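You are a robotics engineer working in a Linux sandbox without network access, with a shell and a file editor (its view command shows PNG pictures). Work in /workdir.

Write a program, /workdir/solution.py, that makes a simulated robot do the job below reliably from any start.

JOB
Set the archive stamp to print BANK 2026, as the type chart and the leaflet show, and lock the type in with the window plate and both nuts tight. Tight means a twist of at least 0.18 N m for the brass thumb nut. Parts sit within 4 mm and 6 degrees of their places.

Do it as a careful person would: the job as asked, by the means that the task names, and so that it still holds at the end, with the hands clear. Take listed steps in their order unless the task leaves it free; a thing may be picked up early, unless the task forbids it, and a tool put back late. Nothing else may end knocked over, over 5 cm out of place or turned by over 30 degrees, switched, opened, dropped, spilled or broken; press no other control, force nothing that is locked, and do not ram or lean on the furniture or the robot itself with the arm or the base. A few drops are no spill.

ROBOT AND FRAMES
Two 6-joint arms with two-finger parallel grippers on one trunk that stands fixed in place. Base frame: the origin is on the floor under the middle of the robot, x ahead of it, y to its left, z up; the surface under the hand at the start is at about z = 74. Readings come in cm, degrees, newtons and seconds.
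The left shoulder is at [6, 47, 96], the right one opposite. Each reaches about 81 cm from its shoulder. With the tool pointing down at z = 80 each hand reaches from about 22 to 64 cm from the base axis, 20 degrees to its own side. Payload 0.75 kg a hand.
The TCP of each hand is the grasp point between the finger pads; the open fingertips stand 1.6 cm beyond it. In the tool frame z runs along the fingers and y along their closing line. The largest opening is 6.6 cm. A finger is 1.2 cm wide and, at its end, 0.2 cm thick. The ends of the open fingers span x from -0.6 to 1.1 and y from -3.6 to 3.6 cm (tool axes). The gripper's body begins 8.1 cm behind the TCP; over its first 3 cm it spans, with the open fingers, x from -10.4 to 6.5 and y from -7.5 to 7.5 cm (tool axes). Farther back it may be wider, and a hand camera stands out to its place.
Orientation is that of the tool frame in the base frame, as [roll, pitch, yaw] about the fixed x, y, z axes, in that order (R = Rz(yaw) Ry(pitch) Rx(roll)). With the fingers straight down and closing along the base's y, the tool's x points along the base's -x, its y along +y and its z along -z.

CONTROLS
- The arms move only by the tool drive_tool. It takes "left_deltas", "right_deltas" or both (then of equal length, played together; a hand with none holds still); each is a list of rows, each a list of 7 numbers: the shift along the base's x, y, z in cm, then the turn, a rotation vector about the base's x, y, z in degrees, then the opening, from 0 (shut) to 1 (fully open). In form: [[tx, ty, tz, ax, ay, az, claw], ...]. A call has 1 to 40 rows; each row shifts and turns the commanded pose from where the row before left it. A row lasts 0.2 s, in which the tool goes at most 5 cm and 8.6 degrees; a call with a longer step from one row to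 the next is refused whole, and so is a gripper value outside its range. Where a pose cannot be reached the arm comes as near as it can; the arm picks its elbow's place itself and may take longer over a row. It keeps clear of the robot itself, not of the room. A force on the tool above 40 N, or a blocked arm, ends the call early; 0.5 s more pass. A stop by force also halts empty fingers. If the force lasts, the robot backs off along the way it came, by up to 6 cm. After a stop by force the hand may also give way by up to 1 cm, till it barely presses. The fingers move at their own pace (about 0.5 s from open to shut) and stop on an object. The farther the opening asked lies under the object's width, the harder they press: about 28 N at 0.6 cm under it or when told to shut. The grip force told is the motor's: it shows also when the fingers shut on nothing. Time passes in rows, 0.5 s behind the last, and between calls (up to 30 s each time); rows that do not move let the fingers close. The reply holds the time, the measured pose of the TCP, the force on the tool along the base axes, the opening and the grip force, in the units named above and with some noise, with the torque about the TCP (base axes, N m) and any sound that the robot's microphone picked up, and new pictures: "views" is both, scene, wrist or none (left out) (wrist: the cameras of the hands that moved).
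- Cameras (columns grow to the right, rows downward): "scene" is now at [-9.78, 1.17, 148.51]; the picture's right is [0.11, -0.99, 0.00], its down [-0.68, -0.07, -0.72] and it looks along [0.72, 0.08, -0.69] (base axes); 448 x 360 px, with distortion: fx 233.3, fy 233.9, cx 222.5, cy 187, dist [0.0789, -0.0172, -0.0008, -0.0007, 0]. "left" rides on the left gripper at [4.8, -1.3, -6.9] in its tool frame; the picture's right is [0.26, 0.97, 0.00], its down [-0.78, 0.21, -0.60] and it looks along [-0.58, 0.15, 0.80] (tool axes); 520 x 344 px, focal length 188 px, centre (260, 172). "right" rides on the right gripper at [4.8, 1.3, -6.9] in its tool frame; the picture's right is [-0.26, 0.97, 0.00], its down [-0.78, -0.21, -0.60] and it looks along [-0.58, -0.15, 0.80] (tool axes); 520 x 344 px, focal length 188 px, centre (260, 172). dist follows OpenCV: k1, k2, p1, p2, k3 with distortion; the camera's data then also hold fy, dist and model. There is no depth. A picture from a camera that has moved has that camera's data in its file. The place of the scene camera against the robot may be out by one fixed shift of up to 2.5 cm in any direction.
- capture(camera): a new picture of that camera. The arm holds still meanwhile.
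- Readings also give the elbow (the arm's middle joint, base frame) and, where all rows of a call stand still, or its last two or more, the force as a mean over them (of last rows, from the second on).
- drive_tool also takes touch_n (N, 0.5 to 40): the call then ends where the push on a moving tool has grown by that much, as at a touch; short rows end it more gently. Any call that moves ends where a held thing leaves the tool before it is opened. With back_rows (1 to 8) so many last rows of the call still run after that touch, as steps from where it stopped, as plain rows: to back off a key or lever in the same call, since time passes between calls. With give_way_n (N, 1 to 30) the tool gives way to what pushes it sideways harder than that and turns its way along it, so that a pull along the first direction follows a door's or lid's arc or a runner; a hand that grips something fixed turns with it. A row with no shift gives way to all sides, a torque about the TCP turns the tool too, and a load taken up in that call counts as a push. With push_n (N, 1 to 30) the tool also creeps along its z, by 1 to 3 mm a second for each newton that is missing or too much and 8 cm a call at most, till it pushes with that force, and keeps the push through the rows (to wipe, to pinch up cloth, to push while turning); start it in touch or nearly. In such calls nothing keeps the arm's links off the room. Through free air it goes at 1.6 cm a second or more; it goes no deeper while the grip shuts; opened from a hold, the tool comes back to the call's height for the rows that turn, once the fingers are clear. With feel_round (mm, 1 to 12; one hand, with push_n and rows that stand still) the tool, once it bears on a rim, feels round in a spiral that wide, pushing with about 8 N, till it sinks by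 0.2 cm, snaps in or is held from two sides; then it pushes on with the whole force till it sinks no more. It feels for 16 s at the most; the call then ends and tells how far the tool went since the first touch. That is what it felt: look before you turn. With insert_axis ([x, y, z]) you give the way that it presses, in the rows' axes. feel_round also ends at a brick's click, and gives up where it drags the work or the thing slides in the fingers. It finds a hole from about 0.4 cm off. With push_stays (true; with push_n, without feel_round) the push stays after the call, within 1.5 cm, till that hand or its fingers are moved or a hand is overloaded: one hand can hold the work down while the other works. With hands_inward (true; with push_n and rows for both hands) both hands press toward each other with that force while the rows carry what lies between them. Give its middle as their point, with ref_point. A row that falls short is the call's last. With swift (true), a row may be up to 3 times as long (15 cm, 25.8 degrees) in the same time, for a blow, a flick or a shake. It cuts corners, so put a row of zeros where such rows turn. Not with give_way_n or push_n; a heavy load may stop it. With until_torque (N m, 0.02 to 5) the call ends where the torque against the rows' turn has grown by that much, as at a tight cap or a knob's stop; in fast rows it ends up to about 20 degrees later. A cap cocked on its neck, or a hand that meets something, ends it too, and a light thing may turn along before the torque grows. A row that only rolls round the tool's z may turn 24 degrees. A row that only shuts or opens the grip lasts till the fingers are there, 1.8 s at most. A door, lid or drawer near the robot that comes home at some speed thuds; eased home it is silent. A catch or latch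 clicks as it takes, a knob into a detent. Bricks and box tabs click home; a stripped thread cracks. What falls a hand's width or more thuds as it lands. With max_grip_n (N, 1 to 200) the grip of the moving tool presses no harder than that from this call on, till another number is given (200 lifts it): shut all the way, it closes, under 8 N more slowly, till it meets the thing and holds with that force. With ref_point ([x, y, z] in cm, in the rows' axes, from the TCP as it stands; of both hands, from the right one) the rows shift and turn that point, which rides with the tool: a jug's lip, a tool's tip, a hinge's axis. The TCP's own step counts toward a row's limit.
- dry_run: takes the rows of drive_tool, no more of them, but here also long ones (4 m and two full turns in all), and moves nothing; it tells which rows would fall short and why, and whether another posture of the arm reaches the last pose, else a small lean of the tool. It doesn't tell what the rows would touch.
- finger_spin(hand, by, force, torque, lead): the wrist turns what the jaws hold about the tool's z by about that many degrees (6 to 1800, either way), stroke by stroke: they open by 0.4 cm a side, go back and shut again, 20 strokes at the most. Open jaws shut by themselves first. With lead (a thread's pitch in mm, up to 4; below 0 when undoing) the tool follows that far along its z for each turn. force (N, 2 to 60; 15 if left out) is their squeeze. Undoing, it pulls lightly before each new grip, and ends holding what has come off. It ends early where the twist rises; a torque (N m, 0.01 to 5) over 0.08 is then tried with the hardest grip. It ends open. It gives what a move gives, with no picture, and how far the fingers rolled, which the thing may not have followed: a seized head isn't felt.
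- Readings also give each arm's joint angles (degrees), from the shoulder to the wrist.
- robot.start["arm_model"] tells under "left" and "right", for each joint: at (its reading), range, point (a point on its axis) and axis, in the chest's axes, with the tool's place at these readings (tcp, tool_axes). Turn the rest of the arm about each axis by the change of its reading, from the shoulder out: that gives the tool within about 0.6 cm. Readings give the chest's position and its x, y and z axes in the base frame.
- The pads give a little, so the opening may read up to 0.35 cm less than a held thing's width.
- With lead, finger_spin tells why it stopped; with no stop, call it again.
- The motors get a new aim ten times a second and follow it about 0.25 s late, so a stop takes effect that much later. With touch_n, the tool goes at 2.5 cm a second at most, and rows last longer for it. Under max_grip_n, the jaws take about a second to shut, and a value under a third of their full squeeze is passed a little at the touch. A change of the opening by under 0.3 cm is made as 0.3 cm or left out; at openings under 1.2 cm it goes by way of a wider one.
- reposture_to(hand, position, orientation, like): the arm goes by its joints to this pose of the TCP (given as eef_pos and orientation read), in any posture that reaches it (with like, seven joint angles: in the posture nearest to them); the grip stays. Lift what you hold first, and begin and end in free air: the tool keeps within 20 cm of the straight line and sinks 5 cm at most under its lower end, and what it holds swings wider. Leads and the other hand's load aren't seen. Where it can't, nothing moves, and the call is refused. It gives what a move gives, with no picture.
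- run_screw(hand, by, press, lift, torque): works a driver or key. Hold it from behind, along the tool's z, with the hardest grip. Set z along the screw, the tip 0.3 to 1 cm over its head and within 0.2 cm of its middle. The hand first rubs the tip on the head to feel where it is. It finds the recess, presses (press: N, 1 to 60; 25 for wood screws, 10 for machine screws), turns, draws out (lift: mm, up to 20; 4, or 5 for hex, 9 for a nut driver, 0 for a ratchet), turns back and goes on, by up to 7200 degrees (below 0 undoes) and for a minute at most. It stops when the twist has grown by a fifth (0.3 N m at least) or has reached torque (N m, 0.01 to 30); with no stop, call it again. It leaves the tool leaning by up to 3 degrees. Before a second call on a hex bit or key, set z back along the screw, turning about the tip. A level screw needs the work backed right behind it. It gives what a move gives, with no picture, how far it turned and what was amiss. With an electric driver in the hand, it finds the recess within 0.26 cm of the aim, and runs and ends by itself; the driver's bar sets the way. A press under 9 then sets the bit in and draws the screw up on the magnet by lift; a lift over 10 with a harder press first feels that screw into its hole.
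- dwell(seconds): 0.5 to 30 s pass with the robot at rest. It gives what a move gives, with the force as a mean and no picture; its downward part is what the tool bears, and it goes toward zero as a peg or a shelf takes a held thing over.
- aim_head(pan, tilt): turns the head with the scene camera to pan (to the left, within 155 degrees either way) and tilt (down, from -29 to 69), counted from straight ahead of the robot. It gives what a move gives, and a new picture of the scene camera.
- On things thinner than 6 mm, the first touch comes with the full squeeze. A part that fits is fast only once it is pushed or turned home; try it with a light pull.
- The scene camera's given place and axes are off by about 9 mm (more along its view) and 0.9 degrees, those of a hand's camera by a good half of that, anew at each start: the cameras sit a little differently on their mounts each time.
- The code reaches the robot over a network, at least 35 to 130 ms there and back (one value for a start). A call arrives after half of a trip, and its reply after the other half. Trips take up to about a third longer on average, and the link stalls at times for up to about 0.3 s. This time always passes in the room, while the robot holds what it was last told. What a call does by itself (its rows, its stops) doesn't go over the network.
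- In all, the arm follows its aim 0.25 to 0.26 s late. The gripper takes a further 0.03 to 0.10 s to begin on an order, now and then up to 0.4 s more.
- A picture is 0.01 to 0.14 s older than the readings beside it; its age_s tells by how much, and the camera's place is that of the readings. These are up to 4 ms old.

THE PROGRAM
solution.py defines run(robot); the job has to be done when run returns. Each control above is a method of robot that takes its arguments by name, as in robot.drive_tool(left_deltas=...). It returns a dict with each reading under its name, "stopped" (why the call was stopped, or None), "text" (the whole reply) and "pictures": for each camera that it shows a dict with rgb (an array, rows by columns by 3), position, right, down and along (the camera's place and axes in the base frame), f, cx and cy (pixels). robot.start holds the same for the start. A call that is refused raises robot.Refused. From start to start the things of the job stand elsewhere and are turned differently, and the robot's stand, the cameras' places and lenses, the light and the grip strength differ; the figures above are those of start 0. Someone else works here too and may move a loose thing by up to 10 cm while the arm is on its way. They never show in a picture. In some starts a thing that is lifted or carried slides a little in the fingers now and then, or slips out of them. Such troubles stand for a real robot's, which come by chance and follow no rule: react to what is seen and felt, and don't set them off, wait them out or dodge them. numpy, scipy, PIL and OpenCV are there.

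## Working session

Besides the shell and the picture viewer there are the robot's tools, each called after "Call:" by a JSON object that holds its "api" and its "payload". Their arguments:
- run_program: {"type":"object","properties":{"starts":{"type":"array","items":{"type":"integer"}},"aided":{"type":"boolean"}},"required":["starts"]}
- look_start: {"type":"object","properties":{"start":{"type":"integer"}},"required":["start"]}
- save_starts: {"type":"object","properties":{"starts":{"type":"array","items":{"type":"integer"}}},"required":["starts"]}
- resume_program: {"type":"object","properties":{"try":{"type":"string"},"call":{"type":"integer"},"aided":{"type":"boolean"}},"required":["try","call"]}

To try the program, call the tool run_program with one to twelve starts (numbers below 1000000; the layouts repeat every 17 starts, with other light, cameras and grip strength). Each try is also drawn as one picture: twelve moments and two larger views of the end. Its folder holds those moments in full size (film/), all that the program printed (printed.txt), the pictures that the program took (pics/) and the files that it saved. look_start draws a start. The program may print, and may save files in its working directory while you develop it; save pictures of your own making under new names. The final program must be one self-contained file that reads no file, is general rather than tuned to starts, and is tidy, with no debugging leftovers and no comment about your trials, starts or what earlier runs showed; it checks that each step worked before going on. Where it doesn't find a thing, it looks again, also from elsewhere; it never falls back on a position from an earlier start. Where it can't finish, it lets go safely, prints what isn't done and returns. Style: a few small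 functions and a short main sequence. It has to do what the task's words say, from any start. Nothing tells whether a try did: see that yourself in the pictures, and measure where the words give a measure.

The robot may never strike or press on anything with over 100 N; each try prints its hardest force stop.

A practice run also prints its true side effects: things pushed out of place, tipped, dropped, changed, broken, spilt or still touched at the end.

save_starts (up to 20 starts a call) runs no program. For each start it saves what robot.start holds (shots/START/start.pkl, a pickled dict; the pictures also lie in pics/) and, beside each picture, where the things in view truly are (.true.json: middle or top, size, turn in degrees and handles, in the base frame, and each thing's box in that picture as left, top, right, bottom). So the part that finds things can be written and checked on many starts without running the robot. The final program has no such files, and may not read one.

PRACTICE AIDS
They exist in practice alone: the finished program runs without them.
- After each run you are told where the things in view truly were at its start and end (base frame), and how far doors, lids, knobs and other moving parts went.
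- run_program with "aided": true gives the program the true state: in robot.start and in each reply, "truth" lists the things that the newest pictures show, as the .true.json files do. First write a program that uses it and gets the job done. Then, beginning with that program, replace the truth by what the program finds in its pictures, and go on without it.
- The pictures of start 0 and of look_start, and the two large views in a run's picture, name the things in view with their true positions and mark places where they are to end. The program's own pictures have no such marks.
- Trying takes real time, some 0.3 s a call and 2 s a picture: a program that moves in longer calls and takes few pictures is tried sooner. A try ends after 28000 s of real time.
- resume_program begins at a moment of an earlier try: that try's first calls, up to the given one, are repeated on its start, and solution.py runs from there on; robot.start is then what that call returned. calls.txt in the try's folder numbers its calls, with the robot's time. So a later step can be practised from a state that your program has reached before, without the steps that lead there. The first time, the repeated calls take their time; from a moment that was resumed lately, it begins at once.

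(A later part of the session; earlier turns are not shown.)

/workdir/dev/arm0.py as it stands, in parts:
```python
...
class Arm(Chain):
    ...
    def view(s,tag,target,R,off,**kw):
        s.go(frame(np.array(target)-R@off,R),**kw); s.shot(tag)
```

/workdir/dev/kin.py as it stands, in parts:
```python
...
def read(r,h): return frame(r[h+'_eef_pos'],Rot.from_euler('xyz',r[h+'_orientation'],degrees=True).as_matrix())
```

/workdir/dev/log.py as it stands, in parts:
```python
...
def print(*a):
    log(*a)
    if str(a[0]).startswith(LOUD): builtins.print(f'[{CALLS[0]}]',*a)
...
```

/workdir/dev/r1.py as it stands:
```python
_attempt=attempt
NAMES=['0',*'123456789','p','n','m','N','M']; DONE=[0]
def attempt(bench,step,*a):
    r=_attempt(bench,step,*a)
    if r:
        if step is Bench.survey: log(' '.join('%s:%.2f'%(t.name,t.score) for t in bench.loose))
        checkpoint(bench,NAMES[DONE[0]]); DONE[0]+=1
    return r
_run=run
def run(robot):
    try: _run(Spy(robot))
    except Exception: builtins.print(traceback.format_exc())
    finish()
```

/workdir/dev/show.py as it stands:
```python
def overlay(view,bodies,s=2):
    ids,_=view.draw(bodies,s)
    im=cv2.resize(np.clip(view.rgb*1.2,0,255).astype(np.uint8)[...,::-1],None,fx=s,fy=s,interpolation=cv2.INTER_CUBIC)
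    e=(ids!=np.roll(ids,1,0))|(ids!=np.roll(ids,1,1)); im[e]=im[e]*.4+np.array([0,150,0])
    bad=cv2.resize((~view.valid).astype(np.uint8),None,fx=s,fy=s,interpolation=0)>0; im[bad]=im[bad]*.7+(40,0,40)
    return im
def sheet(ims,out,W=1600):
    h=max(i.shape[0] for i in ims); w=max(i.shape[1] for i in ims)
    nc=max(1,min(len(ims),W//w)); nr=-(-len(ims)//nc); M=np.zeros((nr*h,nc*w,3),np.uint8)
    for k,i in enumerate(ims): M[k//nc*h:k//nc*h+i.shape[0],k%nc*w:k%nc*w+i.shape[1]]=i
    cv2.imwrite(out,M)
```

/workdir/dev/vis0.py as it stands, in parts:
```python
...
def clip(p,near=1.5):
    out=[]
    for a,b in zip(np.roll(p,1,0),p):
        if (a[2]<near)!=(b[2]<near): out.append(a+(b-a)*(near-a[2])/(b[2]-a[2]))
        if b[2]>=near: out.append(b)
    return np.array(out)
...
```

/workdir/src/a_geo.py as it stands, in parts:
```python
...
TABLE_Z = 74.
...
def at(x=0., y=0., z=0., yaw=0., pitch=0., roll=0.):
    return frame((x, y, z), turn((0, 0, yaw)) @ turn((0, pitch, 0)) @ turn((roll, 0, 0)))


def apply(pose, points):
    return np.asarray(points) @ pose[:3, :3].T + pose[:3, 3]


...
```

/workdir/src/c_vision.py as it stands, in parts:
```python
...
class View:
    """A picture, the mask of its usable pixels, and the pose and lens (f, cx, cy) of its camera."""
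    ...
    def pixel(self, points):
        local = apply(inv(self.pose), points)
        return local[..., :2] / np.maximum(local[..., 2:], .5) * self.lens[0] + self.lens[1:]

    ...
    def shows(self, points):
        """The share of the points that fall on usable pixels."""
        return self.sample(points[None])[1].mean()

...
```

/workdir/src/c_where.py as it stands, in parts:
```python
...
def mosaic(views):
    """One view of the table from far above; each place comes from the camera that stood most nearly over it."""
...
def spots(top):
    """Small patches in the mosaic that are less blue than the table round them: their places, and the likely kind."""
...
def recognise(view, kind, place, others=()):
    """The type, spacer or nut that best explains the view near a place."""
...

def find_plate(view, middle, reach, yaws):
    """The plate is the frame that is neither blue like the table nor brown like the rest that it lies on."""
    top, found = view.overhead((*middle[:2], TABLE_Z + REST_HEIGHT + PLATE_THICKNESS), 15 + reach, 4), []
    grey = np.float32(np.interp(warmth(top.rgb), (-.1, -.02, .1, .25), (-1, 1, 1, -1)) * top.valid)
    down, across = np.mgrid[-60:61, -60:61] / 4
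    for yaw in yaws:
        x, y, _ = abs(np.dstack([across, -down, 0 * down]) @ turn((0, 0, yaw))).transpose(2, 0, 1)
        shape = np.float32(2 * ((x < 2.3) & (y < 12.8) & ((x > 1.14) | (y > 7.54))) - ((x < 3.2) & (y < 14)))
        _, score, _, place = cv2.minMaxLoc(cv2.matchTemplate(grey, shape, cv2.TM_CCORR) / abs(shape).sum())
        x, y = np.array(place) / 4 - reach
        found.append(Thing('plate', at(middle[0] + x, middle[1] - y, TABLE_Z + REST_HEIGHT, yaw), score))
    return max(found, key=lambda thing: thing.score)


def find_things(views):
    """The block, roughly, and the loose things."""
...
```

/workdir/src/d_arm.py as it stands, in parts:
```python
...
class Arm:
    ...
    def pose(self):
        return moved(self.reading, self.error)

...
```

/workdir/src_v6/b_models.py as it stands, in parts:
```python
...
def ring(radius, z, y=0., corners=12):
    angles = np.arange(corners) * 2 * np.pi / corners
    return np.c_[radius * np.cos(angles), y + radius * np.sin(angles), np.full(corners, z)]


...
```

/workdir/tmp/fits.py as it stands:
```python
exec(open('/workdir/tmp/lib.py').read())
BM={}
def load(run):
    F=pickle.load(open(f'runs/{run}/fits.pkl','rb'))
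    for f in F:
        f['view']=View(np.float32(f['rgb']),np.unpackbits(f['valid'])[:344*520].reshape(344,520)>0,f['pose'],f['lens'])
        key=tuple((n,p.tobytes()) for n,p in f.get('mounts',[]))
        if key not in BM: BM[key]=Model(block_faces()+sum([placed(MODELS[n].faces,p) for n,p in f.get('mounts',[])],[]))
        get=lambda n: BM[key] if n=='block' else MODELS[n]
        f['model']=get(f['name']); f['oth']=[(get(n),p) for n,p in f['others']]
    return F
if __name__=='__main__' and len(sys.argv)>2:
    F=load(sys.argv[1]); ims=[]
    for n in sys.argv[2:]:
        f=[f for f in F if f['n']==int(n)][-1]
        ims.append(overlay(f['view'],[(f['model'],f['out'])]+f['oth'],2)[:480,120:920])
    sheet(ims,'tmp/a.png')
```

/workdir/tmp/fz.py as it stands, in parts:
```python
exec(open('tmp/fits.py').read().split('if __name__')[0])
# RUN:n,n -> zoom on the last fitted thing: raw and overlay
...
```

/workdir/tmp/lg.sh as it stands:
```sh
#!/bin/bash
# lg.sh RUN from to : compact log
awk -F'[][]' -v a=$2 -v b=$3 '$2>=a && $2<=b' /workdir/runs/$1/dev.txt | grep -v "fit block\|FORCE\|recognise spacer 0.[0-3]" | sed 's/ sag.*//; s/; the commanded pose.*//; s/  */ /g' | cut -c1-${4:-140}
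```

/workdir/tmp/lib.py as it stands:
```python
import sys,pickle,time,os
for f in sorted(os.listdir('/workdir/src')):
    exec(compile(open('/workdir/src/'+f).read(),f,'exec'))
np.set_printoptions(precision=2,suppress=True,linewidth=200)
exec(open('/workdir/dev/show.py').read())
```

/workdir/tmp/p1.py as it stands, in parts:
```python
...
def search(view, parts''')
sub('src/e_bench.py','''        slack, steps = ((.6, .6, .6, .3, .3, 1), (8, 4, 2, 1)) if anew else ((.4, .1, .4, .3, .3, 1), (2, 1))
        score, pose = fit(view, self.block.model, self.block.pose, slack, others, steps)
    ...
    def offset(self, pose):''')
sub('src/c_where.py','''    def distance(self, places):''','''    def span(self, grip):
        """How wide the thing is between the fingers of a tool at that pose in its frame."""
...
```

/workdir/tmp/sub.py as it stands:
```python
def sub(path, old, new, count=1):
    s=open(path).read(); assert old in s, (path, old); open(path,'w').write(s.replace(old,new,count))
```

View /workdir/tmp/a.png

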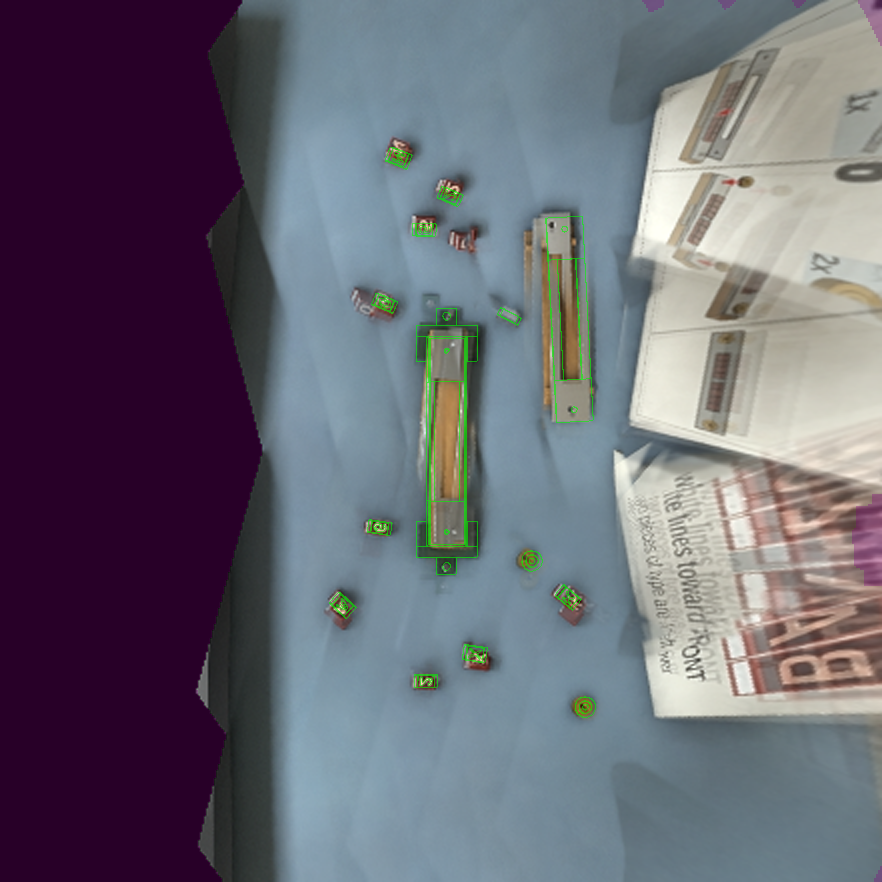

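```bash
cd /workdir && cat > tmp/y.py <<'EOF'
exec(open('/workdir/tmp/lib.py').read())
for p in ['runs/063_start122/survey44.pkl','runs/057_start105/survey44.pkl','runs/057_start105/survey198.pkl','runs/062_start108/survey121.pkl']:
    views=[View(np.float32(a),b,c,d) for a,b,c,d in pickle.load(open(p,'rb'))]
    top=mosaic(views)
    for place,kind in spots(top):
        if kind!='type': continue
        hull = apply(at(*place[:2], TABLE_Z), np.r_[ring(2, 0), ring(1.5, 2.6)])
        nearest = sorted(views, key=lambda view: norm(view.pose[:3, 3] - place) / (view.shows(hull) ** 3 + .01))
        R=[recognise(v,kind,place) for v in nearest[:5]]
        if max(t.score for t in R[:2])<.7: print(p[5:],place[:2],[(t.name,round(float(t.score),2),t.pose[:2,3].round(1).tolist()) for t in R],[ (v.pose[:2,3].round().tolist(),round(float(v.shows(hull)),2)) for v in nearest[:5]])
EOF
python tmp/y.py
```

```text
063_start122/survey44.pkl [47.25 35.  ] [('A', 0.12, [45.7, 35.7]), ('B', 0.08, [49.2, 35.7]), ('B', 0.77, [47.7, 33.4]), ('B', 0.72, [47.8, 34.1]), ('B', 0.56, [47.8, 35.1])] [([50.0, 17.0], 1.0), ([41.0, 17.0], 1.0), ([23.0, 40.0], 1.0), ([31.0, 40.0], 0.88), ([41.0, 40.0], 0.79)]
057_start105/survey44.pkl [47.75 35.  ] [('N', 0.08, [48.3, 36.1]), ('B', 0.11, [49.1, 35.3]), ('K', 0.05, [46.6, 34.8]), ('B', 0.75, [47.7, 35.0]), ('5', 0.58, [45.9, 35.1])] [([49.0, 16.0], 1.0), ([40.0, 17.0], 1.0), ([22.0, 40.0], 1.0), ([40.0, 40.0], 0.83), ([22.0, 16.0], 1.0)]
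057_start105/survey198.pkl [37.5  -0.75] [('N', 0.03, [36.9, -2.2]), ('6', 0.69, [37.1, -0.6]), ('0', 0.32, [37.9, 0.0]), ('5', 0.25, [37.2, -0.4]), ('X', 0.0, [36.5, -0.8])] [([28.0, 13.0], 1.0), ([37.0, -5.0], 0.83), ([19.0, -5.0], 0.5), ([28.0, -5.0], 0.46), ([28.0, -24.0], 0.29)]
```

```bash
cd /workdir && cat > tmp/x.py <<'EOF'
exec(open('tmp/sub.py').read())
W,B='src/c_where.py','src/e_bench.py'
sub(W,'''        hull = apply(at(*place[:2], TABLE_Z), np.r_[ring(2, 0), ring(1.5, 2.6)])
        nearest = sorted(views, key=lambda view: norm(view.pose[:3, 3] - place) / (view.shows(hull) ** 3 + .01))
        thing = max((recognise(view, kind, place) for view in nearest[:2]), key=lambda thing: thing.score)
        if thing.score > .58:
''','''        thing = identify(views, kind, place)
        if thing.score > .6:
''')
sub(W,'''def find_plate(''','''def identify(views, kind, place):
    """Recognise what lies at a place in the nearest views that show it, till one leaves no doubt."""
    hull, found = apply(at(*place[:2], TABLE_Z), np.r_[ring(2, 0), ring(1.5, 2.6)]), []
    for view in sorted(views, key=lambda view: norm(view.pose[:3, 3] - place) / (view.shows(hull) ** 2 + .01))[:5]:
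        found.append(recognise(view, kind, place))
        if found[-1].score > .74:
            break
    return max(found, key=lambda thing: thing.score)


def find_plate(''')
EOF
python tmp/x.py && ./mk.sh dev/r1.py && cat > tmp/y.py <<'EOF'
exec(open('/workdir/tmp/lib.py').read())
import glob
P=sorted(glob.glob('runs/06[23]_*/survey44.pkl')+glob.glob('runs/057_*/survey44.pkl')+glob.glob('runs/057_start105/survey1*.pkl'))
for p in P[int(sys.argv[1])::2]:
    views=[View(np.float32(a),b,c,d) for a,b,c,d in pickle.load(open(p,'rb'))]
    t0=time.time(); b,T=find_things(views)
    print(p[5:],' '.join('%s:%.2f(%.0f,%.0f)'%(t.name,t.score,*t.pose[:2,3]) for t in sorted(T,key=lambda t:-t.score) if t.score<.74 and t.name!='plate'),'|',''.join(sorted(t.name[0] for t in T)),'%.0fs'%(time.time()-t0),flush=True)
EOF
export OMP_NUM_THREADS=1; python tmp/y.py 0 > tmp/ms1.txt 2>&1 & python tmp/y.py 1 > tmp/ms2.txt 2>&1; wait; sort tmp/ms1.txt tmp/ms2.txt
```

```text
057_start100/survey44.pkl  | 02256ABKNXnnps 6s
057_start101/survey44.pkl  | 02256ABKNXnnps 6s
057_start102/survey44.pkl  | 02256ABKNXnnps 6s
057_start103/survey44.pkl  | 02256ABKNXnnps 6s
057_start104/survey44.pkl  | 02256ABKNXnnps 7s
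057_start105/survey1045.pkl  | 5X 4s
057_start105/survey1091.pkl  | 5X 4s
057_start105/survey1137.pkl  | 5X 6s
057_start105/survey1184.pkl  | 5X 5s
057_start105/survey1230.pkl  | 5X 4s
057_start105/survey198.pkl 6:0.69(37,-1) | 02256AKNXnnp 8s
057_start105/survey44.pkl  | 02256ABKNXnnps 7s
062_start106/survey44.pkl  | 02256ABKNXnnps 7s
062_start107/survey44.pkl  | 02256ABKNXnnps 7s
062_start108/survey44.pkl  | 02256ABKNXnnps 8s
062_start109/survey44.pkl  | 02256ABKNXnnps 7s
062_start110/survey44.pkl  | 02256ABKNXnnps 7s
062_start111/survey44.pkl  | 02256ABKNXnnps 6s
062_start112/survey44.pkl  | 02256ABKNXnnps 7s
062_start113/survey44.pkl  | 02256ABKNXnnps 7s
063_start114/survey44.pkl  | 02256ABKNXnnps 7s
063_start115/survey44.pkl  | 02256ABKNXnnps 7s
063_start116/survey44.pkl  | 02256ABKNXnnps 8s
063_start117/survey44.pkl  | 02256ABKNXnnps 7s
063_start118/survey44.pkl  | 02256ABKNXnnps 7s
063_start119/survey44.pkl  | 02256ABKNXnnps 7s
063_start120/survey44.pkl  | 02256ABKNXnnps 7s
063_start121/survey44.pkl  | 02256ABKNXnnps 7s
063_start122/survey44.pkl  | 02256ABKNXnnps 7s
```

Call:
{"api": "run_program", "payload": {"starts": [114,116,117,121]}}

```text
start 114: the program ran to its end; ended at 1354 s after 744 calls; force stops 1, the hardest at 40 N; side effects: none; picture: runs/064_start114/film.png
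truly, at the start (base frame, cm): letter b type middle [38.1, 27.5, 75.3], turned -95.0 degrees; letter a type middle [38.6, -10.0, 75.3], turned -121.0 degrees; letter n type middle [46.3, 47.0, 75.3], turned -112.0 degrees; letter k type middle [60.0, -18.2, 75.3], turned -68.0 degrees; type spacer middle [33.1, 31.7, 75.0], turned -107.0 degrees; figure two type middle [43.7, -19.8, 75.3], turned -88.0 degrees; figure nought type middle [51.0, 32.8, 75.3], turned -77.0 degrees; figure two type middle [36.4, 45.8, 75.3], turned -70.0 degrees; figure six type middle [55.7, -10.0, 75.3], turned -101.0 degrees; window plate middle [61.0, 25.3, 75.5], turned -73.0 degrees; brass thumb nut middle [61.7, -6.1, 74.5], turned 118.0 degrees; brass thumb nut middle [54.2, -18.8, 74.5], turned 69.0 degrees; figure five type middle [43.0, 36.5, 75.3], turned -86.0 degrees; stamp block middle [45.0, 10.0, 76.6], turned -90.0 degrees; letter x type middle [49.0, -16.5, 75.3], turned -97.0 degrees; plate rest middle [61.0, 25.3, 74.6], turned -73.0 degrees
truly, at the end (base frame, cm): letter b type middle [44.9, 3.4, 78.3], turned -90.0 degrees; letter a type middle [44.9, 5.2, 78.3], turned -90.0 degrees; letter n type middle [44.9, 7.1, 78.3], turned -90.0 degrees; letter k type middle [45.0, 9.0, 78.3], turned -90.0 degrees; figure two type middle [45.0, 14.8, 78.3], turned -90.0 degrees; figure nought type middle [45.0, 13.2, 78.3], turned -90.0 degrees; figure two type middle [45.0, 11.7, 78.3], turned -90.0 degrees; figure six type middle [45.0, 16.4, 78.3], turned -90.0 degrees; window plate middle [44.9, 10.0, 78.0], turned -90.0 degrees; brass thumb nut middle [45.1, 21.2, 78.7], turned 31.0 degrees; brass thumb nut middle [44.9, -1.4, 78.7], turned 107.0 degrees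; figure five type middle [43.0, 36.5, 75.3], turned -86.0 degrees; letter x type middle [49.0, -16.5, 75.3], turned -97.0 degrees; plate rest middle [61.0, 25.3, 74.6], turned -73.0 degrees; stamp block middle [45.0, 9.9, 76.6], turned -90.0 degrees
[72] Trouble: A is no longer where it was.
[148] Trouble: stopped in row 7 (left hand): the force on the tool passed its limit at 40 N (the readings are from after the stop); the commanded pose is now the measured one.
[302] Trouble: 0 did not lie in its place.
[386] Trouble: 6 does not go into the channel.
[398] Trouble: 6 does not go into the channel.
[424] Trouble: 6 does not go into the channel.
[744] The stamp is set and locked.
[744] cpu 164 s, pictures 166

start 116: the program ran to its end; ended at 1522 s after 882 calls; force stops 0; side effects: none; picture: runs/064_start116/film.png
truly, at the start (base frame, cm): letter b type middle [50.6, 36.4, 75.3], turned -99.0 degrees; letter a type middle [36.5, -4.0, 75.3], turned -97.0 degrees; letter n type middle [35.4, 45.1, 75.3], turned -115.0 degrees; letter k type middle [58.5, -13.8, 75.3], turned -89.0 degrees; type spacer middle [46.2, 30.7, 75.0], turned -59.0 degrees; figure two type middle [43.6, -20.7, 75.3], turned -134.0 degrees; figure nought type middle [37.2, 21.6, 75.3], turned -110.0 degrees; figure two type middle [48.5, 40.9, 75.3], turned -76.0 degrees; figure six type middle [53.4, -10.7, 75.3], turned -112.0 degrees; window plate middle [59.4, 35.7, 75.5], turned -97.0 degrees; brass thumb nut middle [58.1, -4.7, 74.5], turned 58.0 degrees; brass thumb nut middle [58.8, -18.5, 74.5], turned 67.0 degrees; figure five type middle [43.0, 36.5, 75.3], turned -86.0 degrees; plate rest middle [59.4, 35.7, 74.6], turned -97.0 degrees;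 stamp block middle [45.0, 10.0, 76.6], turned -90.0 degrees; letter x type middle [49.0, -16.5, 75.3], turned -97.0 degrees
truly, at the end (base frame, cm): letter b type middle [45.6, 3.5, 78.6], turned -90.0 degrees; letter a type middle [45.6, 5.3, 78.7], turned -90.0 degrees; letter n type middle [45.6, 7.2, 78.7], turned -90.0 degrees; letter k type middle [45.6, 9.1, 78.7], turned -90.0 degrees; figure two type middle [45.6, 14.9, 78.7], turned -90.0 degrees; figure nought type middle [45.6, 13.3, 78.7], turned -90.0 degrees; figure two type middle [45.6, 11.8, 78.7], turned -90.0 degrees; figure six type middle [45.6, 16.5, 78.6], turned -90.0 degrees; window plate middle [45.6, 10.0, 78.3], turned -90.0 degrees; brass thumb nut middle [45.7, 21.4, 79.1], turned -25.0 degrees; brass thumb nut middle [45.7, -1.2, 79.1], turned 102.0 degrees; figure five type middle [43.0, 36.5, 75.3], turned -86.0 degrees; plate rest middle [59.4, 35.7, 74.6], turned -97.0 degrees; letter x type middle [49.0, -16.5, 75.3], turned -97.0 degrees; stamp block middle [45.3, 10.1, 76.9], turned -90.0 degrees
[472] Trouble: stopped in row 13 (right hand): the held thing left the tool; the commanded pose is now the measured one.
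[601] Trouble: the nut is not on its stud.
[649] Trouble: the stamp block is not in sight.
[695] Trouble: the stamp block is not in sight.
[741] Trouble: the stamp block is not in sight.
[787] Trouble: the stamp block is not in sight.
[833] Trouble: the stamp block is not in sight.
[879] Trouble: the stamp block is not in sight.
[882] Not done: the right nut, checking the left nut again, checking the right nut again.
[882] cpu 177 s, pictures 266

start 117: the program ran to its end; ended at 1339 s after 694 calls; force stops 0; side effects: none; picture: runs/064_start117/film.png
truly, at the start (base frame, cm): letter b type middle [52.8, 36.7, 75.3], turned -98.0 degrees; letter a type middle [41.4, -9.6, 75.3], turned -89.0 degrees; letter n type middle [36.5, 31.2, 75.3], turned -120.0 degrees; letter k type middle [44.2, -26.0, 75.3], turned -61.0 degrees; type spacer middle [35.9, 26.6, 75.0], turned -103.0 degrees; figure two type middle [50.0, -19.9, 75.3], turned -89.0 degrees; figure nought type middle [52.4, 28.5, 75.3], turned -65.0 degrees; figure two type middle [42.9, 40.6, 75.3], turned -91.0 degrees; figure six type middle [53.6, -4.8, 75.3], turned -61.0 degrees; window plate middle [61.8, 27.9, 75.5], turned -100.0 degrees; brass thumb nut middle [53.5, 0.4, 74.5], turned 121.0 degrees; brass thumb nut middle [57.9, -18.8, 74.5], turned 84.0 degrees; figure five type middle [43.0, 36.5, 75.3], turned -86.0 degrees; stamp block middle [45.0, 10.0, 76.6], turned -90.0 degrees; letter x type middle [49.0, -16.5, 75.3], turned -97.0 degrees; plate rest middle [61.8, 27.9, 74.6], turned -100.0 degrees
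truly, at the end (base frame, cm): letter b type middle [44.9, 3.4, 78.3], turned -90.0 degrees; letter a type middle [44.9, 5.2, 78.3], turned -90.0 degrees; letter n type middle [44.9, 7.1, 78.3], turned -90.0 degrees; letter k type middle [45.0, 8.9, 78.3], turned -90.0 degrees; type spacer middle [44.9, 10.3, 78.0], turned -90.0 degrees; figure two type middle [44.9, 14.8, 78.3], turned -90.0 degrees; figure nought type middle [44.9, 13.2, 78.3], turned -90.0 degrees; figure two type middle [44.9, 11.6, 78.3], turned -90.0 degrees; figure six type middle [44.9, 16.4, 78.3], turned -90.0 degrees; window plate middle [45.0, 10.0, 78.0], turned -90.0 degrees; brass thumb nut middle [45.0, 21.3, 78.7], turned -8.0 degrees; brass thumb nut middle [44.9, -1.3, 78.7], turned 116.0 degrees; figure five type middle [43.0, 36.5, 75.3], turned -86.0 degrees; letter x type middle [49.0, -16.5, 75.3], turned -97.0 degrees; plate rest middle [61.8, 27.9, 74.6], turned -100.0 degrees; stamp block middle [45.0, 10.0, 76.6], turned -90.0 degrees
[277] Trouble: 6 is no longer where it was.
[694] The stamp is set and locked.
[694] cpu 146 s, pictures 158

start 121: the program ran to its end; ended at 1226 s after 662 calls; force stops 2, the hardest at 40 N; side effects: none; picture: runs/064_start121/film.png
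truly, at the start (base frame, cm): letter b type middle [37.7, 28.3, 75.3], turned -84.0 degrees; letter a type middle [35.1, -1.1, 75.3], turned -104.0 degrees; letter n type middle [35.6, 38.7, 75.3], turned -67.0 degrees; letter k type middle [54.4, -25.7, 75.3], turned -101.0 degrees; type spacer middle [31.3, 29.4, 75.0], turned -105.0 degrees; figure two type middle [35.2, -17.1, 75.3], turned -87.0 degrees; figure nought type middle [36.8, 20.6, 75.3], turned -120.0 degrees; figure two type middle [50.8, 41.2, 75.3], turned -96.0 degrees; figure six type middle [38.4, -9.1, 75.3], turned -63.0 degrees; window plate middle [57.8, 29.5, 75.5], turned -86.0 degrees; brass thumb nut middle [63.5, -6.5, 74.5], turned 121.0 degrees; brass thumb nut middle [57.4, -7.9, 74.5], turned 121.0 degrees; stamp block middle [45.0, 10.0, 76.6], turned -90.0 degrees; letter x type middle [49.0, -16.5, 75.3], turned -97.0 degrees; figure five type middle [43.0, 36.5, 75.3], turned -86.0 degrees; plate rest middle [57.8, 29.5, 74.6], turned -86.0 degrees
truly, at the end (base frame, cm): letter b type middle [44.9, 3.4, 78.3], turned -90.0 degrees; letter a type middle [44.9, 5.2, 78.3], turned -90.0 degrees; letter n type middle [45.0, 7.1, 78.3], turned -90.0 degrees; letter k type middle [45.0, 9.0, 78.3], turned -90.0 degrees; figure two type middle [45.0, 14.8, 78.3], turned -90.0 degrees; figure nought type middle [45.0, 13.2, 78.3], turned -90.0 degrees; figure two type middle [45.0, 11.6, 78.3], turned -90.0 degrees; figure six type middle [45.0, 16.4, 78.3], turned -90.0 degrees; window plate middle [44.9, 9.9, 78.0], turned -90.0 degrees; brass thumb nut middle [44.9, -1.3, 78.7], turned 112.0 degrees; brass thumb nut middle [45.1, 21.3, 78.7], turned 42.0 degrees; figure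 five type middle [43.0, 36.5, 75.3], turned -86.0 degrees; plate rest middle [57.8, 29.5, 74.6], turned -86.0 degrees; letter x type middle [49.0, -16.5, 75.3], turned -97.0 degrees; stamp block middle [45.0, 10.0, 76.6], turned -90.0 degrees
[88] Trouble: stopped in row 7 (left hand): the force on the tool passed its limit at 40 N (the readings are from after the stop); the commanded pose is now the measured one.
[122] Trouble: stopped in row 7 (left hand): the force on the tool passed its limit at 40 N (the readings are from after the stop); the commanded pose is now the measured one.
[662] The stamp is set and locked.
[662] cpu 127 s, pictures 135
```

```bash
cd /workdir && tmp/lg.sh 064_start114 138 150; echo; tmp/lg.sh 064_start121 78 90; echo;  tmp/lg.sh 064_start121 112 123
```

```text
[138] l to [32.59 0.67 80.28] off [-0.13 0.26 -0.73 0.55 0.38 0.03] w 2.08
[139] l to [44.20 3.35 84.80] off [0.06 -0.12 0.32 -0.26 -0.45 -0.05] w 2.08
[140] error l [-0.72 -0.56 -0.65 0.26 -2.18 0.21]
[140] fit A 0.90 [-0.00 -0.19 -0.22 0.93 0.04 0.04]
[141] l to [44.17 7.10 81.51] off [-0.07 0.07 0.11 -0.01 0.20 -0.10] w 2.08
[142] error l [-0.89 -0.45 -0.27 0.58 -2.35 -0.85]
[142] fit A 0.90 [-0.01 0.06 0.13 -0.54 0.00 0.03]
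[143] l to [44.20 6.81 81.19] off [0.03 0.03 -0.05 0.23 0.01 0.20] w 2.08
[143] type [0.40 1.00 1.10 10.00] [0.43 1.05 1.05]
[144] l to [44.20 6.81 79.84] off [-0.03 -0.03 0.58 0.04 -0.09 -0.01] w 2.08
[144] type [0.40 1.00 -0.25 10.00] [0.37 0.98 0.33]
[145] l to [43.00 6.80 80.22] off [0.62 0.14 0.07 -0.47 -0.79 0.30] w 2.08
[145] type [-0.80 1.00 0.13 10.00] [-0.14 1.12 0.21]
[146] l to [43.73 6.81 79.62] off [0.34 0.01 0.55 -0.32 -0.90 0.14] w 2.08
[146] type [-0.60 1.00 -0.25 0.00] [-0.22 0.99 0.30]
[147] drive_tool STOPPED stopped in row 7 (left hand): the force on the tool passed its limit at 40 N (the readings are from after the stop)
[148] Trouble: stopped in row 7 (left hand): the force on the tool passed its limit at 40 N (the readings are from after the stop)
[149] l to [44.22 5.74 84.11] off [-0.02 0.16 -0.73 0.58 0.31 0.32] w 2.08
[150] grip 5.279999999999999 5.28

[78] l to [45.04 2.91 84.98] off [-0.17 -0.04 -0.20 0.37 0.30 0.11] w 2.06
[79] error l [0.15 0.41 -1.02 -0.90 2.18 0.49]
[79] fit A 0.90 [-0.03 0.07 -0.17 0.89 0.25 0.18]
[80] l to [45.02 6.40 81.65] off [0.06 -0.03 0.44 -0.23 -0.35 0.11] w 2.06
[81] l to [45.02 6.40 81.65] off [0.08 0.06 -0.16 -0.14 0.03 -0.43] w 2.06
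[82] error l [0.17 0.52 -0.61 -0.74 1.54 0.43]
[82] fit A 0.91 [-0.01 0.03 0.11 -0.67 0.13 0.11]
[83] l to [45.03 6.13 81.34] off [0.11 0.10 -0.07 -0.02 -0.18 0.05] w 2.06
[83] type [0.40 1.00 1.10 10.00] [0.52 1.09 1.03]
[84] l to [45.03 6.13 79.99] off [0.15 -0.04 0.60 -0.32 -0.26 0.17] w 2.06
[84] type [0.40 1.00 -0.25 10.00] [0.57 0.94 0.35]
[85] l to [43.83 6.15 80.39] off [0.47 0.08 0.13 -0.33 -0.56 0.29] w 2.06
[85] type [-0.80 1.00 0.15 10.00] [-0.30 1.06 0.28]
[86] l to [44.58 6.14 79.77] off [0.27 0.04 0.15 -0.18 -0.29 0.34] w 2.06
[86] type [-0.60 1.00 -0.25 0.00] [-0.31 1.03 -0.10]
[87] drive_tool STOPPED stopped in row 7 (left hand): the force on the tool passed its limit at 40 N (the readings are from after the stop)
[88] Trouble: stopped in row 7 (left hand): the force on the tool passed its limit at 40 N (the readings are from after the stop)
[89] l to [45.13 5.17 83.91] off [-0.05 0.12 -0.42 0.10 0.10 -0.01] w 2.06
[90] grip 6.6 6.61

[112] l to [35.79 38.79 80.57] off [0.15 -0.03 0.32 -0.36 -0.77 0.01] w 2.06
[113] l to [45.06 4.76 85.08] off [-0.01 0.19 -0.62 0.37 0.69 0.10] w 2.06
[114] error l [0.13 0.48 -1.02 -1.44 0.99 0.55]
[114] fit N 0.93 [-0.04 0.04 -0.13 -0.06 0.12 0.29]
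[115] l to [45.06 8.22 81.72] off [-0.07 -0.05 -0.04 0.01 -0.32 -0.32] w 2.06
[116] error l [0.25 0.64 -0.57 -1.22 1.32 0.48]
[116] fit N 0.93 [0.00 0.01 0.02 -0.02 0.02 0.14]
[117] l to [45.06 8.01 81.49] off [-0.21 0.20 -0.40 0.61 0.42 0.01] w 2.06
[117] type [0.40 1.00 1.10 10.00] [0.17 1.24 0.70]
[118] l to [45.06 8.01 80.14] off [-0.24 0.11 0.47 0.41 0.53 0.21] w 2.06
[118] type [0.40 1.00 -0.25 10.00] [0.13 1.14 0.22]
[119] l to [43.86 8.03 80.41] off [0.57 0.12 0.17 0.08 -0.36 0.15] w 2.06
[119] type [-0.80 1.00 0.02 10.00] [-0.21 1.12 0.20]
[120] l to [44.63 8.02 79.93] off [0.36 0.08 0.12 0.09 -0.46 0.23] w 2.06
[120] type [-0.60 1.00 -0.25 0.00] [-0.21 1.09 -0.13]
[121] drive_tool STOPPED stopped in row 7 (left hand): the force on the tool passed its limit at 40 N (the readings are from after the stop)
[122] Trouble: stopped in row 7 (left hand): the force on the tool passed its limit at 40 N (the readings are from after the stop)
[123] l to [45.22 7.08 84.08] off [-0.03 0.17 -0.38 0.51 0.39 0.09] w 2.06
```

```bash
cd /workdir && tmp/lg.sh 064_start116 462 476; echo ...;  tmp/lg.sh 064_start116 516 603 120
```

```text
[462] r to [32.53 0.82 80.14] off [0.05 0.14 0.07 -0.04 -0.14 -0.02] w 4.28
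[463] r to [32.64 0.88 83.43] off [0.01 -0.10 -0.10 -0.36 0.14 -0.37] w 4.28
[464] recognise nut 0.93 [33.26 1.05 74.09] 1
[464] fit nut 0.93 [-0.01 0.00 0.09 -0.09 -0.23 -0.41]
[464] error r [-0.68 -0.39 -0.04 2.69 0.21 0.68]
[465] r to [33.00 0.91 79.44] off [0.07 0.00 0.14 0.13 0.24 0.15] w 4.28
[466] fit nut 0.89 [-0.09 0.04 0.02 0.26 -0.47 -0.05]
[466] error r [-0.64 -0.36 -0.06 2.42 0.68 0.67]
[467] r to [33.18 1.10 75.95] off [0.09 0.18 0.02 0.30 -0.43 0.08] w 4.28
[468] grip 0 2.48
[469] r to [33.34 1.38 79.50] off [-0.04 0.14 -0.00 0.17 0.11 -0.28] w 2.48
[471] drive_tool STOPPED stopped in row 13 (right hand): the held thing left the tool
[472] Trouble: stopped in row 13 (right hand): the held thing left the tool
[473] grip 5.199999999999999 5.2
[474] grip 1.4 1.4
[475] r to [24.00 0.00 89.50] off [-0.02 -0.05 0.24 0.50 -0.15 0.16] w 1.4
...
[516] l to [31.99 47.00 91.00] off [-0.09 0.17 -0.18 0.07 0.32 0.19] w 5.2
[517] r to [44.45 -2.15 84.10] off [-0.18 0.03 -0.60 -0.55 0.35 -0.22] w 1.4
[518] error r [-0.60 -0.41 0.07 2.75 1.16 0.80]
[519] r to [33.80 2.16 83.43] off [0.03 -0.04 -0.08 -0.06 -0.09 0.00] w 4.2
[520] recognise nut 0.90 [34.31 2.22 73.98] 1
[520] fit nut 0.91 [0.05 -0.02 -0.08 0.44 0.80 0.31]
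[520] error r [-0.73 -0.34 0.14 2.32 0.35 0.82]
[521] r to [34.07 2.23 79.44] off [-0.09 0.29 0.12 0.49 -0.08 0.02] w 4.2
[522] r to [34.07 2.23 79.44] off [-0.01 0.04 0.02 0.08 -0.15 0.08] w 4.2
[523] fit nut 0.91 [-0.10 0.12 0.12 0.36 0.84 0.79]
[523] error r [-0.81 -0.31 0.02 1.99 -0.50 0.84]
[524] r to [34.26 2.32 75.95] off [0.02 -0.05 0.09 -0.06 0.18 0.24] w 4.2
[525] grip 0 2.48
[526] r to [34.38 2.43 79.48] off [0.01 -0.05 -0.46 -0.30 0.04 -0.33] w 2.48
[528] r to [44.53 -2.06 83.98] off [-0.04 -0.05 0.06 0.08 -0.09 0.11] w 2.48
[529] error r [-0.64 -0.40 -0.02 2.79 1.32 1.02]
[529] fit nut 0.72 [-0.05 -0.02 0.01 -0.03 0.49 -0.00]
[530] r to [44.54 -2.03 81.67] off [0.03 0.01 0.08 0.18 0.00 -0.31] w 2.48
[531] error r [-0.66 -0.40 -0.02 2.88 1.48 0.92]
[531] fit nut 0.67 [0.01 -0.01 -0.01 -0.02 -0.50 -0.01]
[532] r to [44.53 -2.04 81.08] off [0.03 0.05 0.01 -0.04 0.07 0.07] w 2.48
[536] roll 112.58052678933694 {'until_torque': 0.15} -> False 112.0 Tz 0.11 w 2.48 [44.64 -2.55 80.01]
[538] thread [0.03 -0.13 -0.85] rise 0.42 [0.15 0.01 1.97] [0.32 -0.03 1.95]
[540] roll 165 {'until_torque': 0.15} -> False 164.9 Tz 0.03 w 2.48 [44.53 -2.48 80.32]
[542] grip 3.88 3.88
[543] grip 3.8 3.88
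[544] r to [44.43 -2.59 83.97] off [-0.05 -0.00 -0.03 -0.20 0.31 -0.17] w 3.88
[545] r to [44.45 -2.15 84.10] off [0.06 0.08 -0.04 -0.01 -0.21 0.31] w 3.88
[546] error r [-0.79 -0.41 0.13 2.90 0.51 0.82]
[546] fit nut 0.77 [0.03 -0.05 -0.34 -0.01 0.05 -0.00]
[546] NUT 3.9512541 -0.009073862415789336
[547] r to [44.29 -2.34 80.35] off [-0.07 -0.21 -0.31 -0.41 0.36 -0.06] w 3.88
[548] r to [44.29 -2.34 80.35] off [0.12 0.02 -0.00 0.30 0.27 -0.12] w 3.88
[550] grip 3.8 3.88
[551] roll -25 {} -> False -24.3 Tz -0.04 w 3.88 [44.31 -2.50 80.13]
[552] fit nut 0.60 [0.11 0.03 -0.00 -0.07 0.07 0.00]
[552] error r [-0.89 -0.44 0.13 2.90 0.51 0.82]
[554] grip 0 2.4
[554] nut 0.60 [0.11 0.03 -0.00] [-0.07 -0.03 -0.09] 2.4
[555] roll -20 {} -> False -20.0 Tz 0.09 w 2.4 [44.30 -2.24 80.38]
[556] roll -15 {} -> False -15.4 Tz 0.03 w 2.4 [44.27 -2.20 80.41]
[557] roll -10 {} -> False -10.1 Tz 0.0 w 2.4 [44.36 -2.18 80.40]
[558] roll -5 {} -> False -5.2 Tz 0.07 w 2.4 [44.39 -2.22 80.41]
[559] roll 0 {} -> False -0.4 Tz 0.06 w 2.4 [44.35 -2.22 80.47]
[560] roll 5 {} -> False 4.5 Tz 0.03 w 2.4 [44.36 -2.23 80.48]
[561] roll 10 {} -> False 9.5 Tz 0.06 w 2.4 [44.39 -2.23 80.50]
[562] roll 15 {} -> False 14.9 Tz 0.04 w 2.4 [44.40 -2.27 80.51]
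[562] wring [0.09 0.03 -0.00 0.06 0.06 0.02 0.07 0.07] 33.0
[563] grip 3.8 3.84
[564] roll -165 {} -> False -164.2 Tz -0.03 w 3.84 [44.34 -2.24 80.27]
[565] fit nut 0.72 [-0.13 0.05 0.00 -0.06 -0.01 0.00]
[565] error r [-0.76 -0.50 0.13 2.90 0.51 0.82]
[573] grip 0 2.4
[573] nut 0.72 [-0.13 0.05 0.00] [0.16 0.03 0.17] 2.4
[574] roll 165 {'until_torque': 0.13} -> False 164.4 Tz 0.02 w 2.4 [44.31 -2.48 80.55]
[574] stroke False 164 0.00
[575] grip 3.8 3.84
[576] roll -165 {} -> False -164.4 Tz -0.01 w 3.84 [44.35 -2.30 80.68]
[577] fit nut 0.74 [0.05 0.07 -0.00 -0.03 -0.00 0.00]
[577] error r [-0.81 -0.57 0.13 2.90 0.51 0.82]
[582] grip 0 2.44
[582] nut 0.74 [0.05 0.07 -0.00] [0.08 0.06 -0.02] 2.44
[583] roll 165 {'until_torque': 0.13} -> False 164.4 Tz 0.05 w 2.44 [44.27 -2.56 80.45]
[583] stroke False 164 0.00
[584] grip 3.8 3.84
[585] roll -165 {} -> False -164.3 Tz -0.04 w 3.84 [44.28 -2.37 80.46]
[586] fit nut 0.74 [0.01 -0.01 -0.00 -0.02 -0.03 0.00]
[586] error r [-0.82 -0.55 0.13 2.90 0.51 0.82]
[588] grip 0 2.4
[588] nut 0.74 [0.01 -0.01 -0.00] [-0.03 -0.04 -0.11] 2.4
[589] roll 165 {'until_torque': 0.13} -> False 164.6 Tz 0.08 w 2.4 [44.27 -2.46 80.55]
[589] stroke False 165 0.00
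[590] grip 3.8 3.8
[591] roll -165 {} -> False -164.9 Tz -0.01 w 3.8 [44.41 -2.29 80.67]
[592] fit nut 0.73 [-0.06 -0.05 0.01 -0.04 0.05 -0.00]
[592] error r [-0.76 -0.50 0.13 2.90 0.51 0.82]
[597] grip 0 2.44
[597] nut 0.73 [-0.06 -0.05 0.01] [0.09 0.02 0.16] 2.44
[598] roll 165 {'until_torque': 0.13} -> False 164.2 Tz 0.06 w 2.44 [44.26 -2.62 80.29]
[598] stroke False 164 0.00
[599] grip 3.8 3.84
[600] roll -165 {} -> False -161.0 Tz -1.04 w 3.8 [40.83 -1.20 79.71]
[601] fit nut 0.04 [0.03 -0.04 0.00 -0.01 0.00 -0.00]
[601] Trouble: the nut is not on its stud.
[602] grip 6.6 6.6
[603] grip 5.199999999999999 5.04
```

```bash
cd /workdir && cat tmp/fz.py; cat > tmp/nz.py <<'EOF'
exec(open('tmp/fits.py').read().split('if __name__')[0])
# RUN:n,n -> zoomed crops round the last non-block fit
ims=[]
for a in sys.argv[1:]:
    run,ns=a.split(':'); F=load(run)
    for n in ns.split(','):
        b=[f for f in F if f['n']==int(n) and f['name']!='block'][-1]; v=b['view']
        c=v.pixel(apply(b['out'],(0,0,.6))); r=int(v.lens[0]*2.2/norm(v.pose[:3,3]-b['out'][:3,3])*1.2)
        o=cv2.resize(cv2.getRectSubPix(np.uint8(np.clip(v.rgb,0,255)),(2*r,2*r),tuple(map(float,c))),(300,300),interpolation=cv2.INTER_CUBIC)
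        cv2.putText(o,f'{run[9:]}:{n} {b["score"]:.2f}',(4,16),0,.55,(0,255,255),1); ims.append(o)
while len(ims)%4: ims.append(0*ims[0])
cv2.imwrite('tmp/a.png',np.vstack([np.hstack(ims[i:i+4]) for i in range(0,len(ims),4)])[...,::-1])
EOF
grep "fit nut" runs/064_start116/dev.txt | head -12 | cut -c1-40; python tmp/nz.py 064_start116:464,466,520,523,529,531,546,565
```

```text
exec(open('tmp/fits.py').read().split('if __name__')[0])
# RUN:n,n -> zoom on the last fitted thing: raw and overlay
ims=[]
for a in sys.argv[1:]:
    run,ns=a.split(':'); F=load(run)
    for n in ns.split(','):
        fs=[f for f in F if f['n']==int(n) and f['name']!='block']; b=max(fs,key=lambda f:f['score']); v=b['view']
        c=v.pixel(apply(b['out'],(0,0,1))); u0,v0=np.clip(c-50,0,(420,244)).astype(int)
        raw=cv2.resize(np.clip(v.rgb*1.4,0,255).astype(np.uint8)[...,::-1],None,fx=4,fy=4,interpolation=cv2.INTER_CUBIC)
        s=np.s_[v0*4:v0*4+400,u0*4:u0*4+400]
        r=raw[s].copy(); cv2.putText(r,f'{run[4:]}:{n} {b["name"]} {b["score"]:.2f}',(4,16),0,.55,(0,255,255),1)
        ims+= [r,overlay(v,[(b['model'],b['out'])],4)[s]]
sheet(ims,'tmp/a.png')
[348]    fit nut 0.87 [-0.07 -0.04 -0.49
[350]    fit nut 0.89 [-0.03 0.09 -0.00 
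[355]    fit nut 0.92 [0.23 -0.04 -0.06 
[362]    fit nut 0.93 [0.00 -0.00 -0.01 
[365]    fit nut 0.87 [0.08 -0.04 0.07 0
[371]    fit nut 0.74 [0.20 0.01 -0.10 0
[373]    fit nut 0.67 [0.02 0.00 -0.01 0
[388]    fit nut 0.75 [-0.12 0.05 0.43 -
[393]    fit nut 0.79 [-0.15 -0.00 0.00 
[400]    fit nut 0.77 [0.04 0.03 0.01 0.
[406]    fit nut 0.74 [0.07 0.05 0.00 0.
[411]    fit nut 0.71 [-0.02 0.01 0.00 0
```

View /workdir/tmp/a.png

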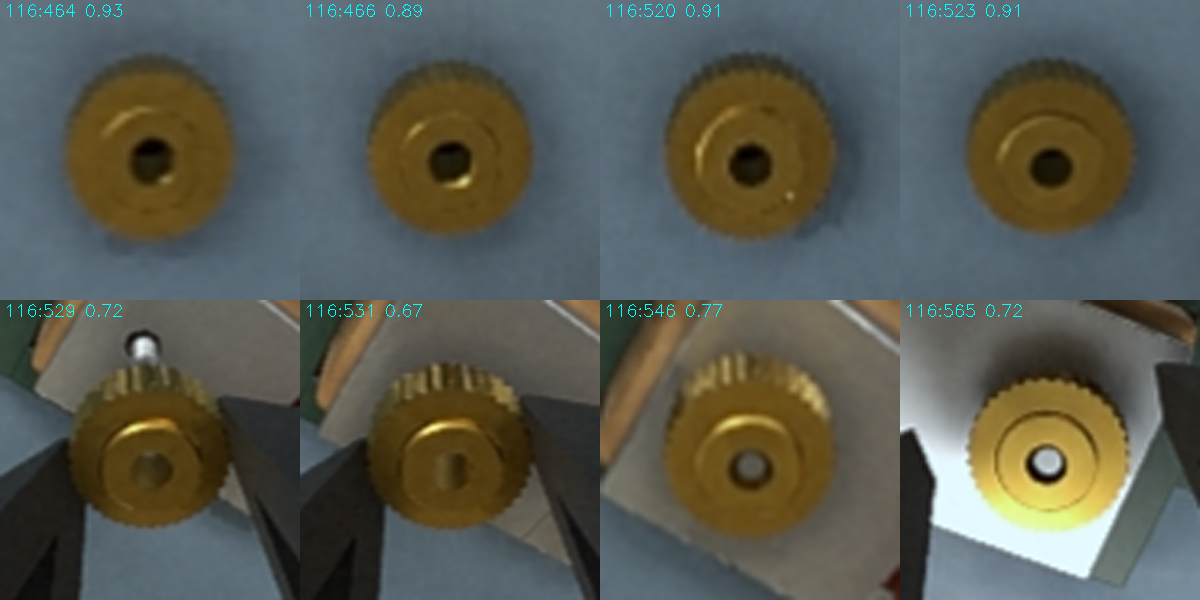

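```bash
cd /workdir && grep "fit nut" runs/057_start101/dev.txt | awk '{printf "%s:%s ",$1,$4}' | cut -c1-900; echo; grep "Trouble" runs/057_start101/dev.txt | head -5 | cut -c1-120; python tmp/nz.py 064_start116:362,365,371,373 064_start117:$(grep "fit nut" runs/064_start117/dev.txt | sed -n '4,7p' | tr -d '[]' | awk '{print $1}' | paste -sd,) 064_start121:$(grep "fit nut" runs/064_start121/dev.txt | sed -n '4,7p' | tr -d '[]' | awk '{print $1}' | paste -sd,)
```

```text
[380]:0.91 [382]:0.86 [389]:0.82 [396]:0.93 [398]:0.90 [404]:0.72 [409]:0.66 [422]:0.77 [431]:0.80 [439]:0.77 [448]:0.75 [453]:0.72 [462]:0.69 [471]:0.71 [479]:0.67 [490]:0.70 [499]:0.82 [506]:0.87 [508]:0.86 [513]:0.89 [522]:0.94 [524]:0.93 [577]:0.93 [579]:0.91 [587]:0.77 [589]:0.68 [600]:0.72 [606]:0.93 [608]:0.91 [614]:0.78 [616]:0.69 [629]:0.10 [676]:0.83 [680]:0.63 [698]:0.65 [703]:0.68 [708]:0.65 [715]:0.67 [723]:0.67 [729]:0.66 [734]:0.66 [739]:0.66 [744]:0.65 [749]:0.65 [754]:0.65 [759]:0.64 [764]:0.66 [769]:0.63 [774]:0.66 [779]:0.64 [788]:0.67 [795]:0.67 [800]:0.66 [806]:0.66 [811]:0.67 [861]:0.80 [865]:0.67 [880]:0.63 [887]:0.64 [896]:0.62 [901]:0.63 [906]:0.65 [911]:0.67 [916]:0.66 [921]:0.67 [929]:0.65 [934]:0.64 [939]:0.64 [944]:0.67 [950]:0.66 [955]:0.68 [964]:0.63 [969]:0.63 [974]:0.63 [979]:0.65 [984]:0.62 [989]:0.65 [994]:0.65 [1047]:0.77 [1051]:0.67 [1067]:0.64 [1081]

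[50] Trouble: B is no longer where it was.
[528] Trouble: stopped in row 4 (left hand): the held thing left the tool; the commanded pose is now the measured one.
[629] Trouble: the nut is not on its stud.
[813] Trouble: the nut does not get tight.
[999] Trouble: the nut does not get tight.
```

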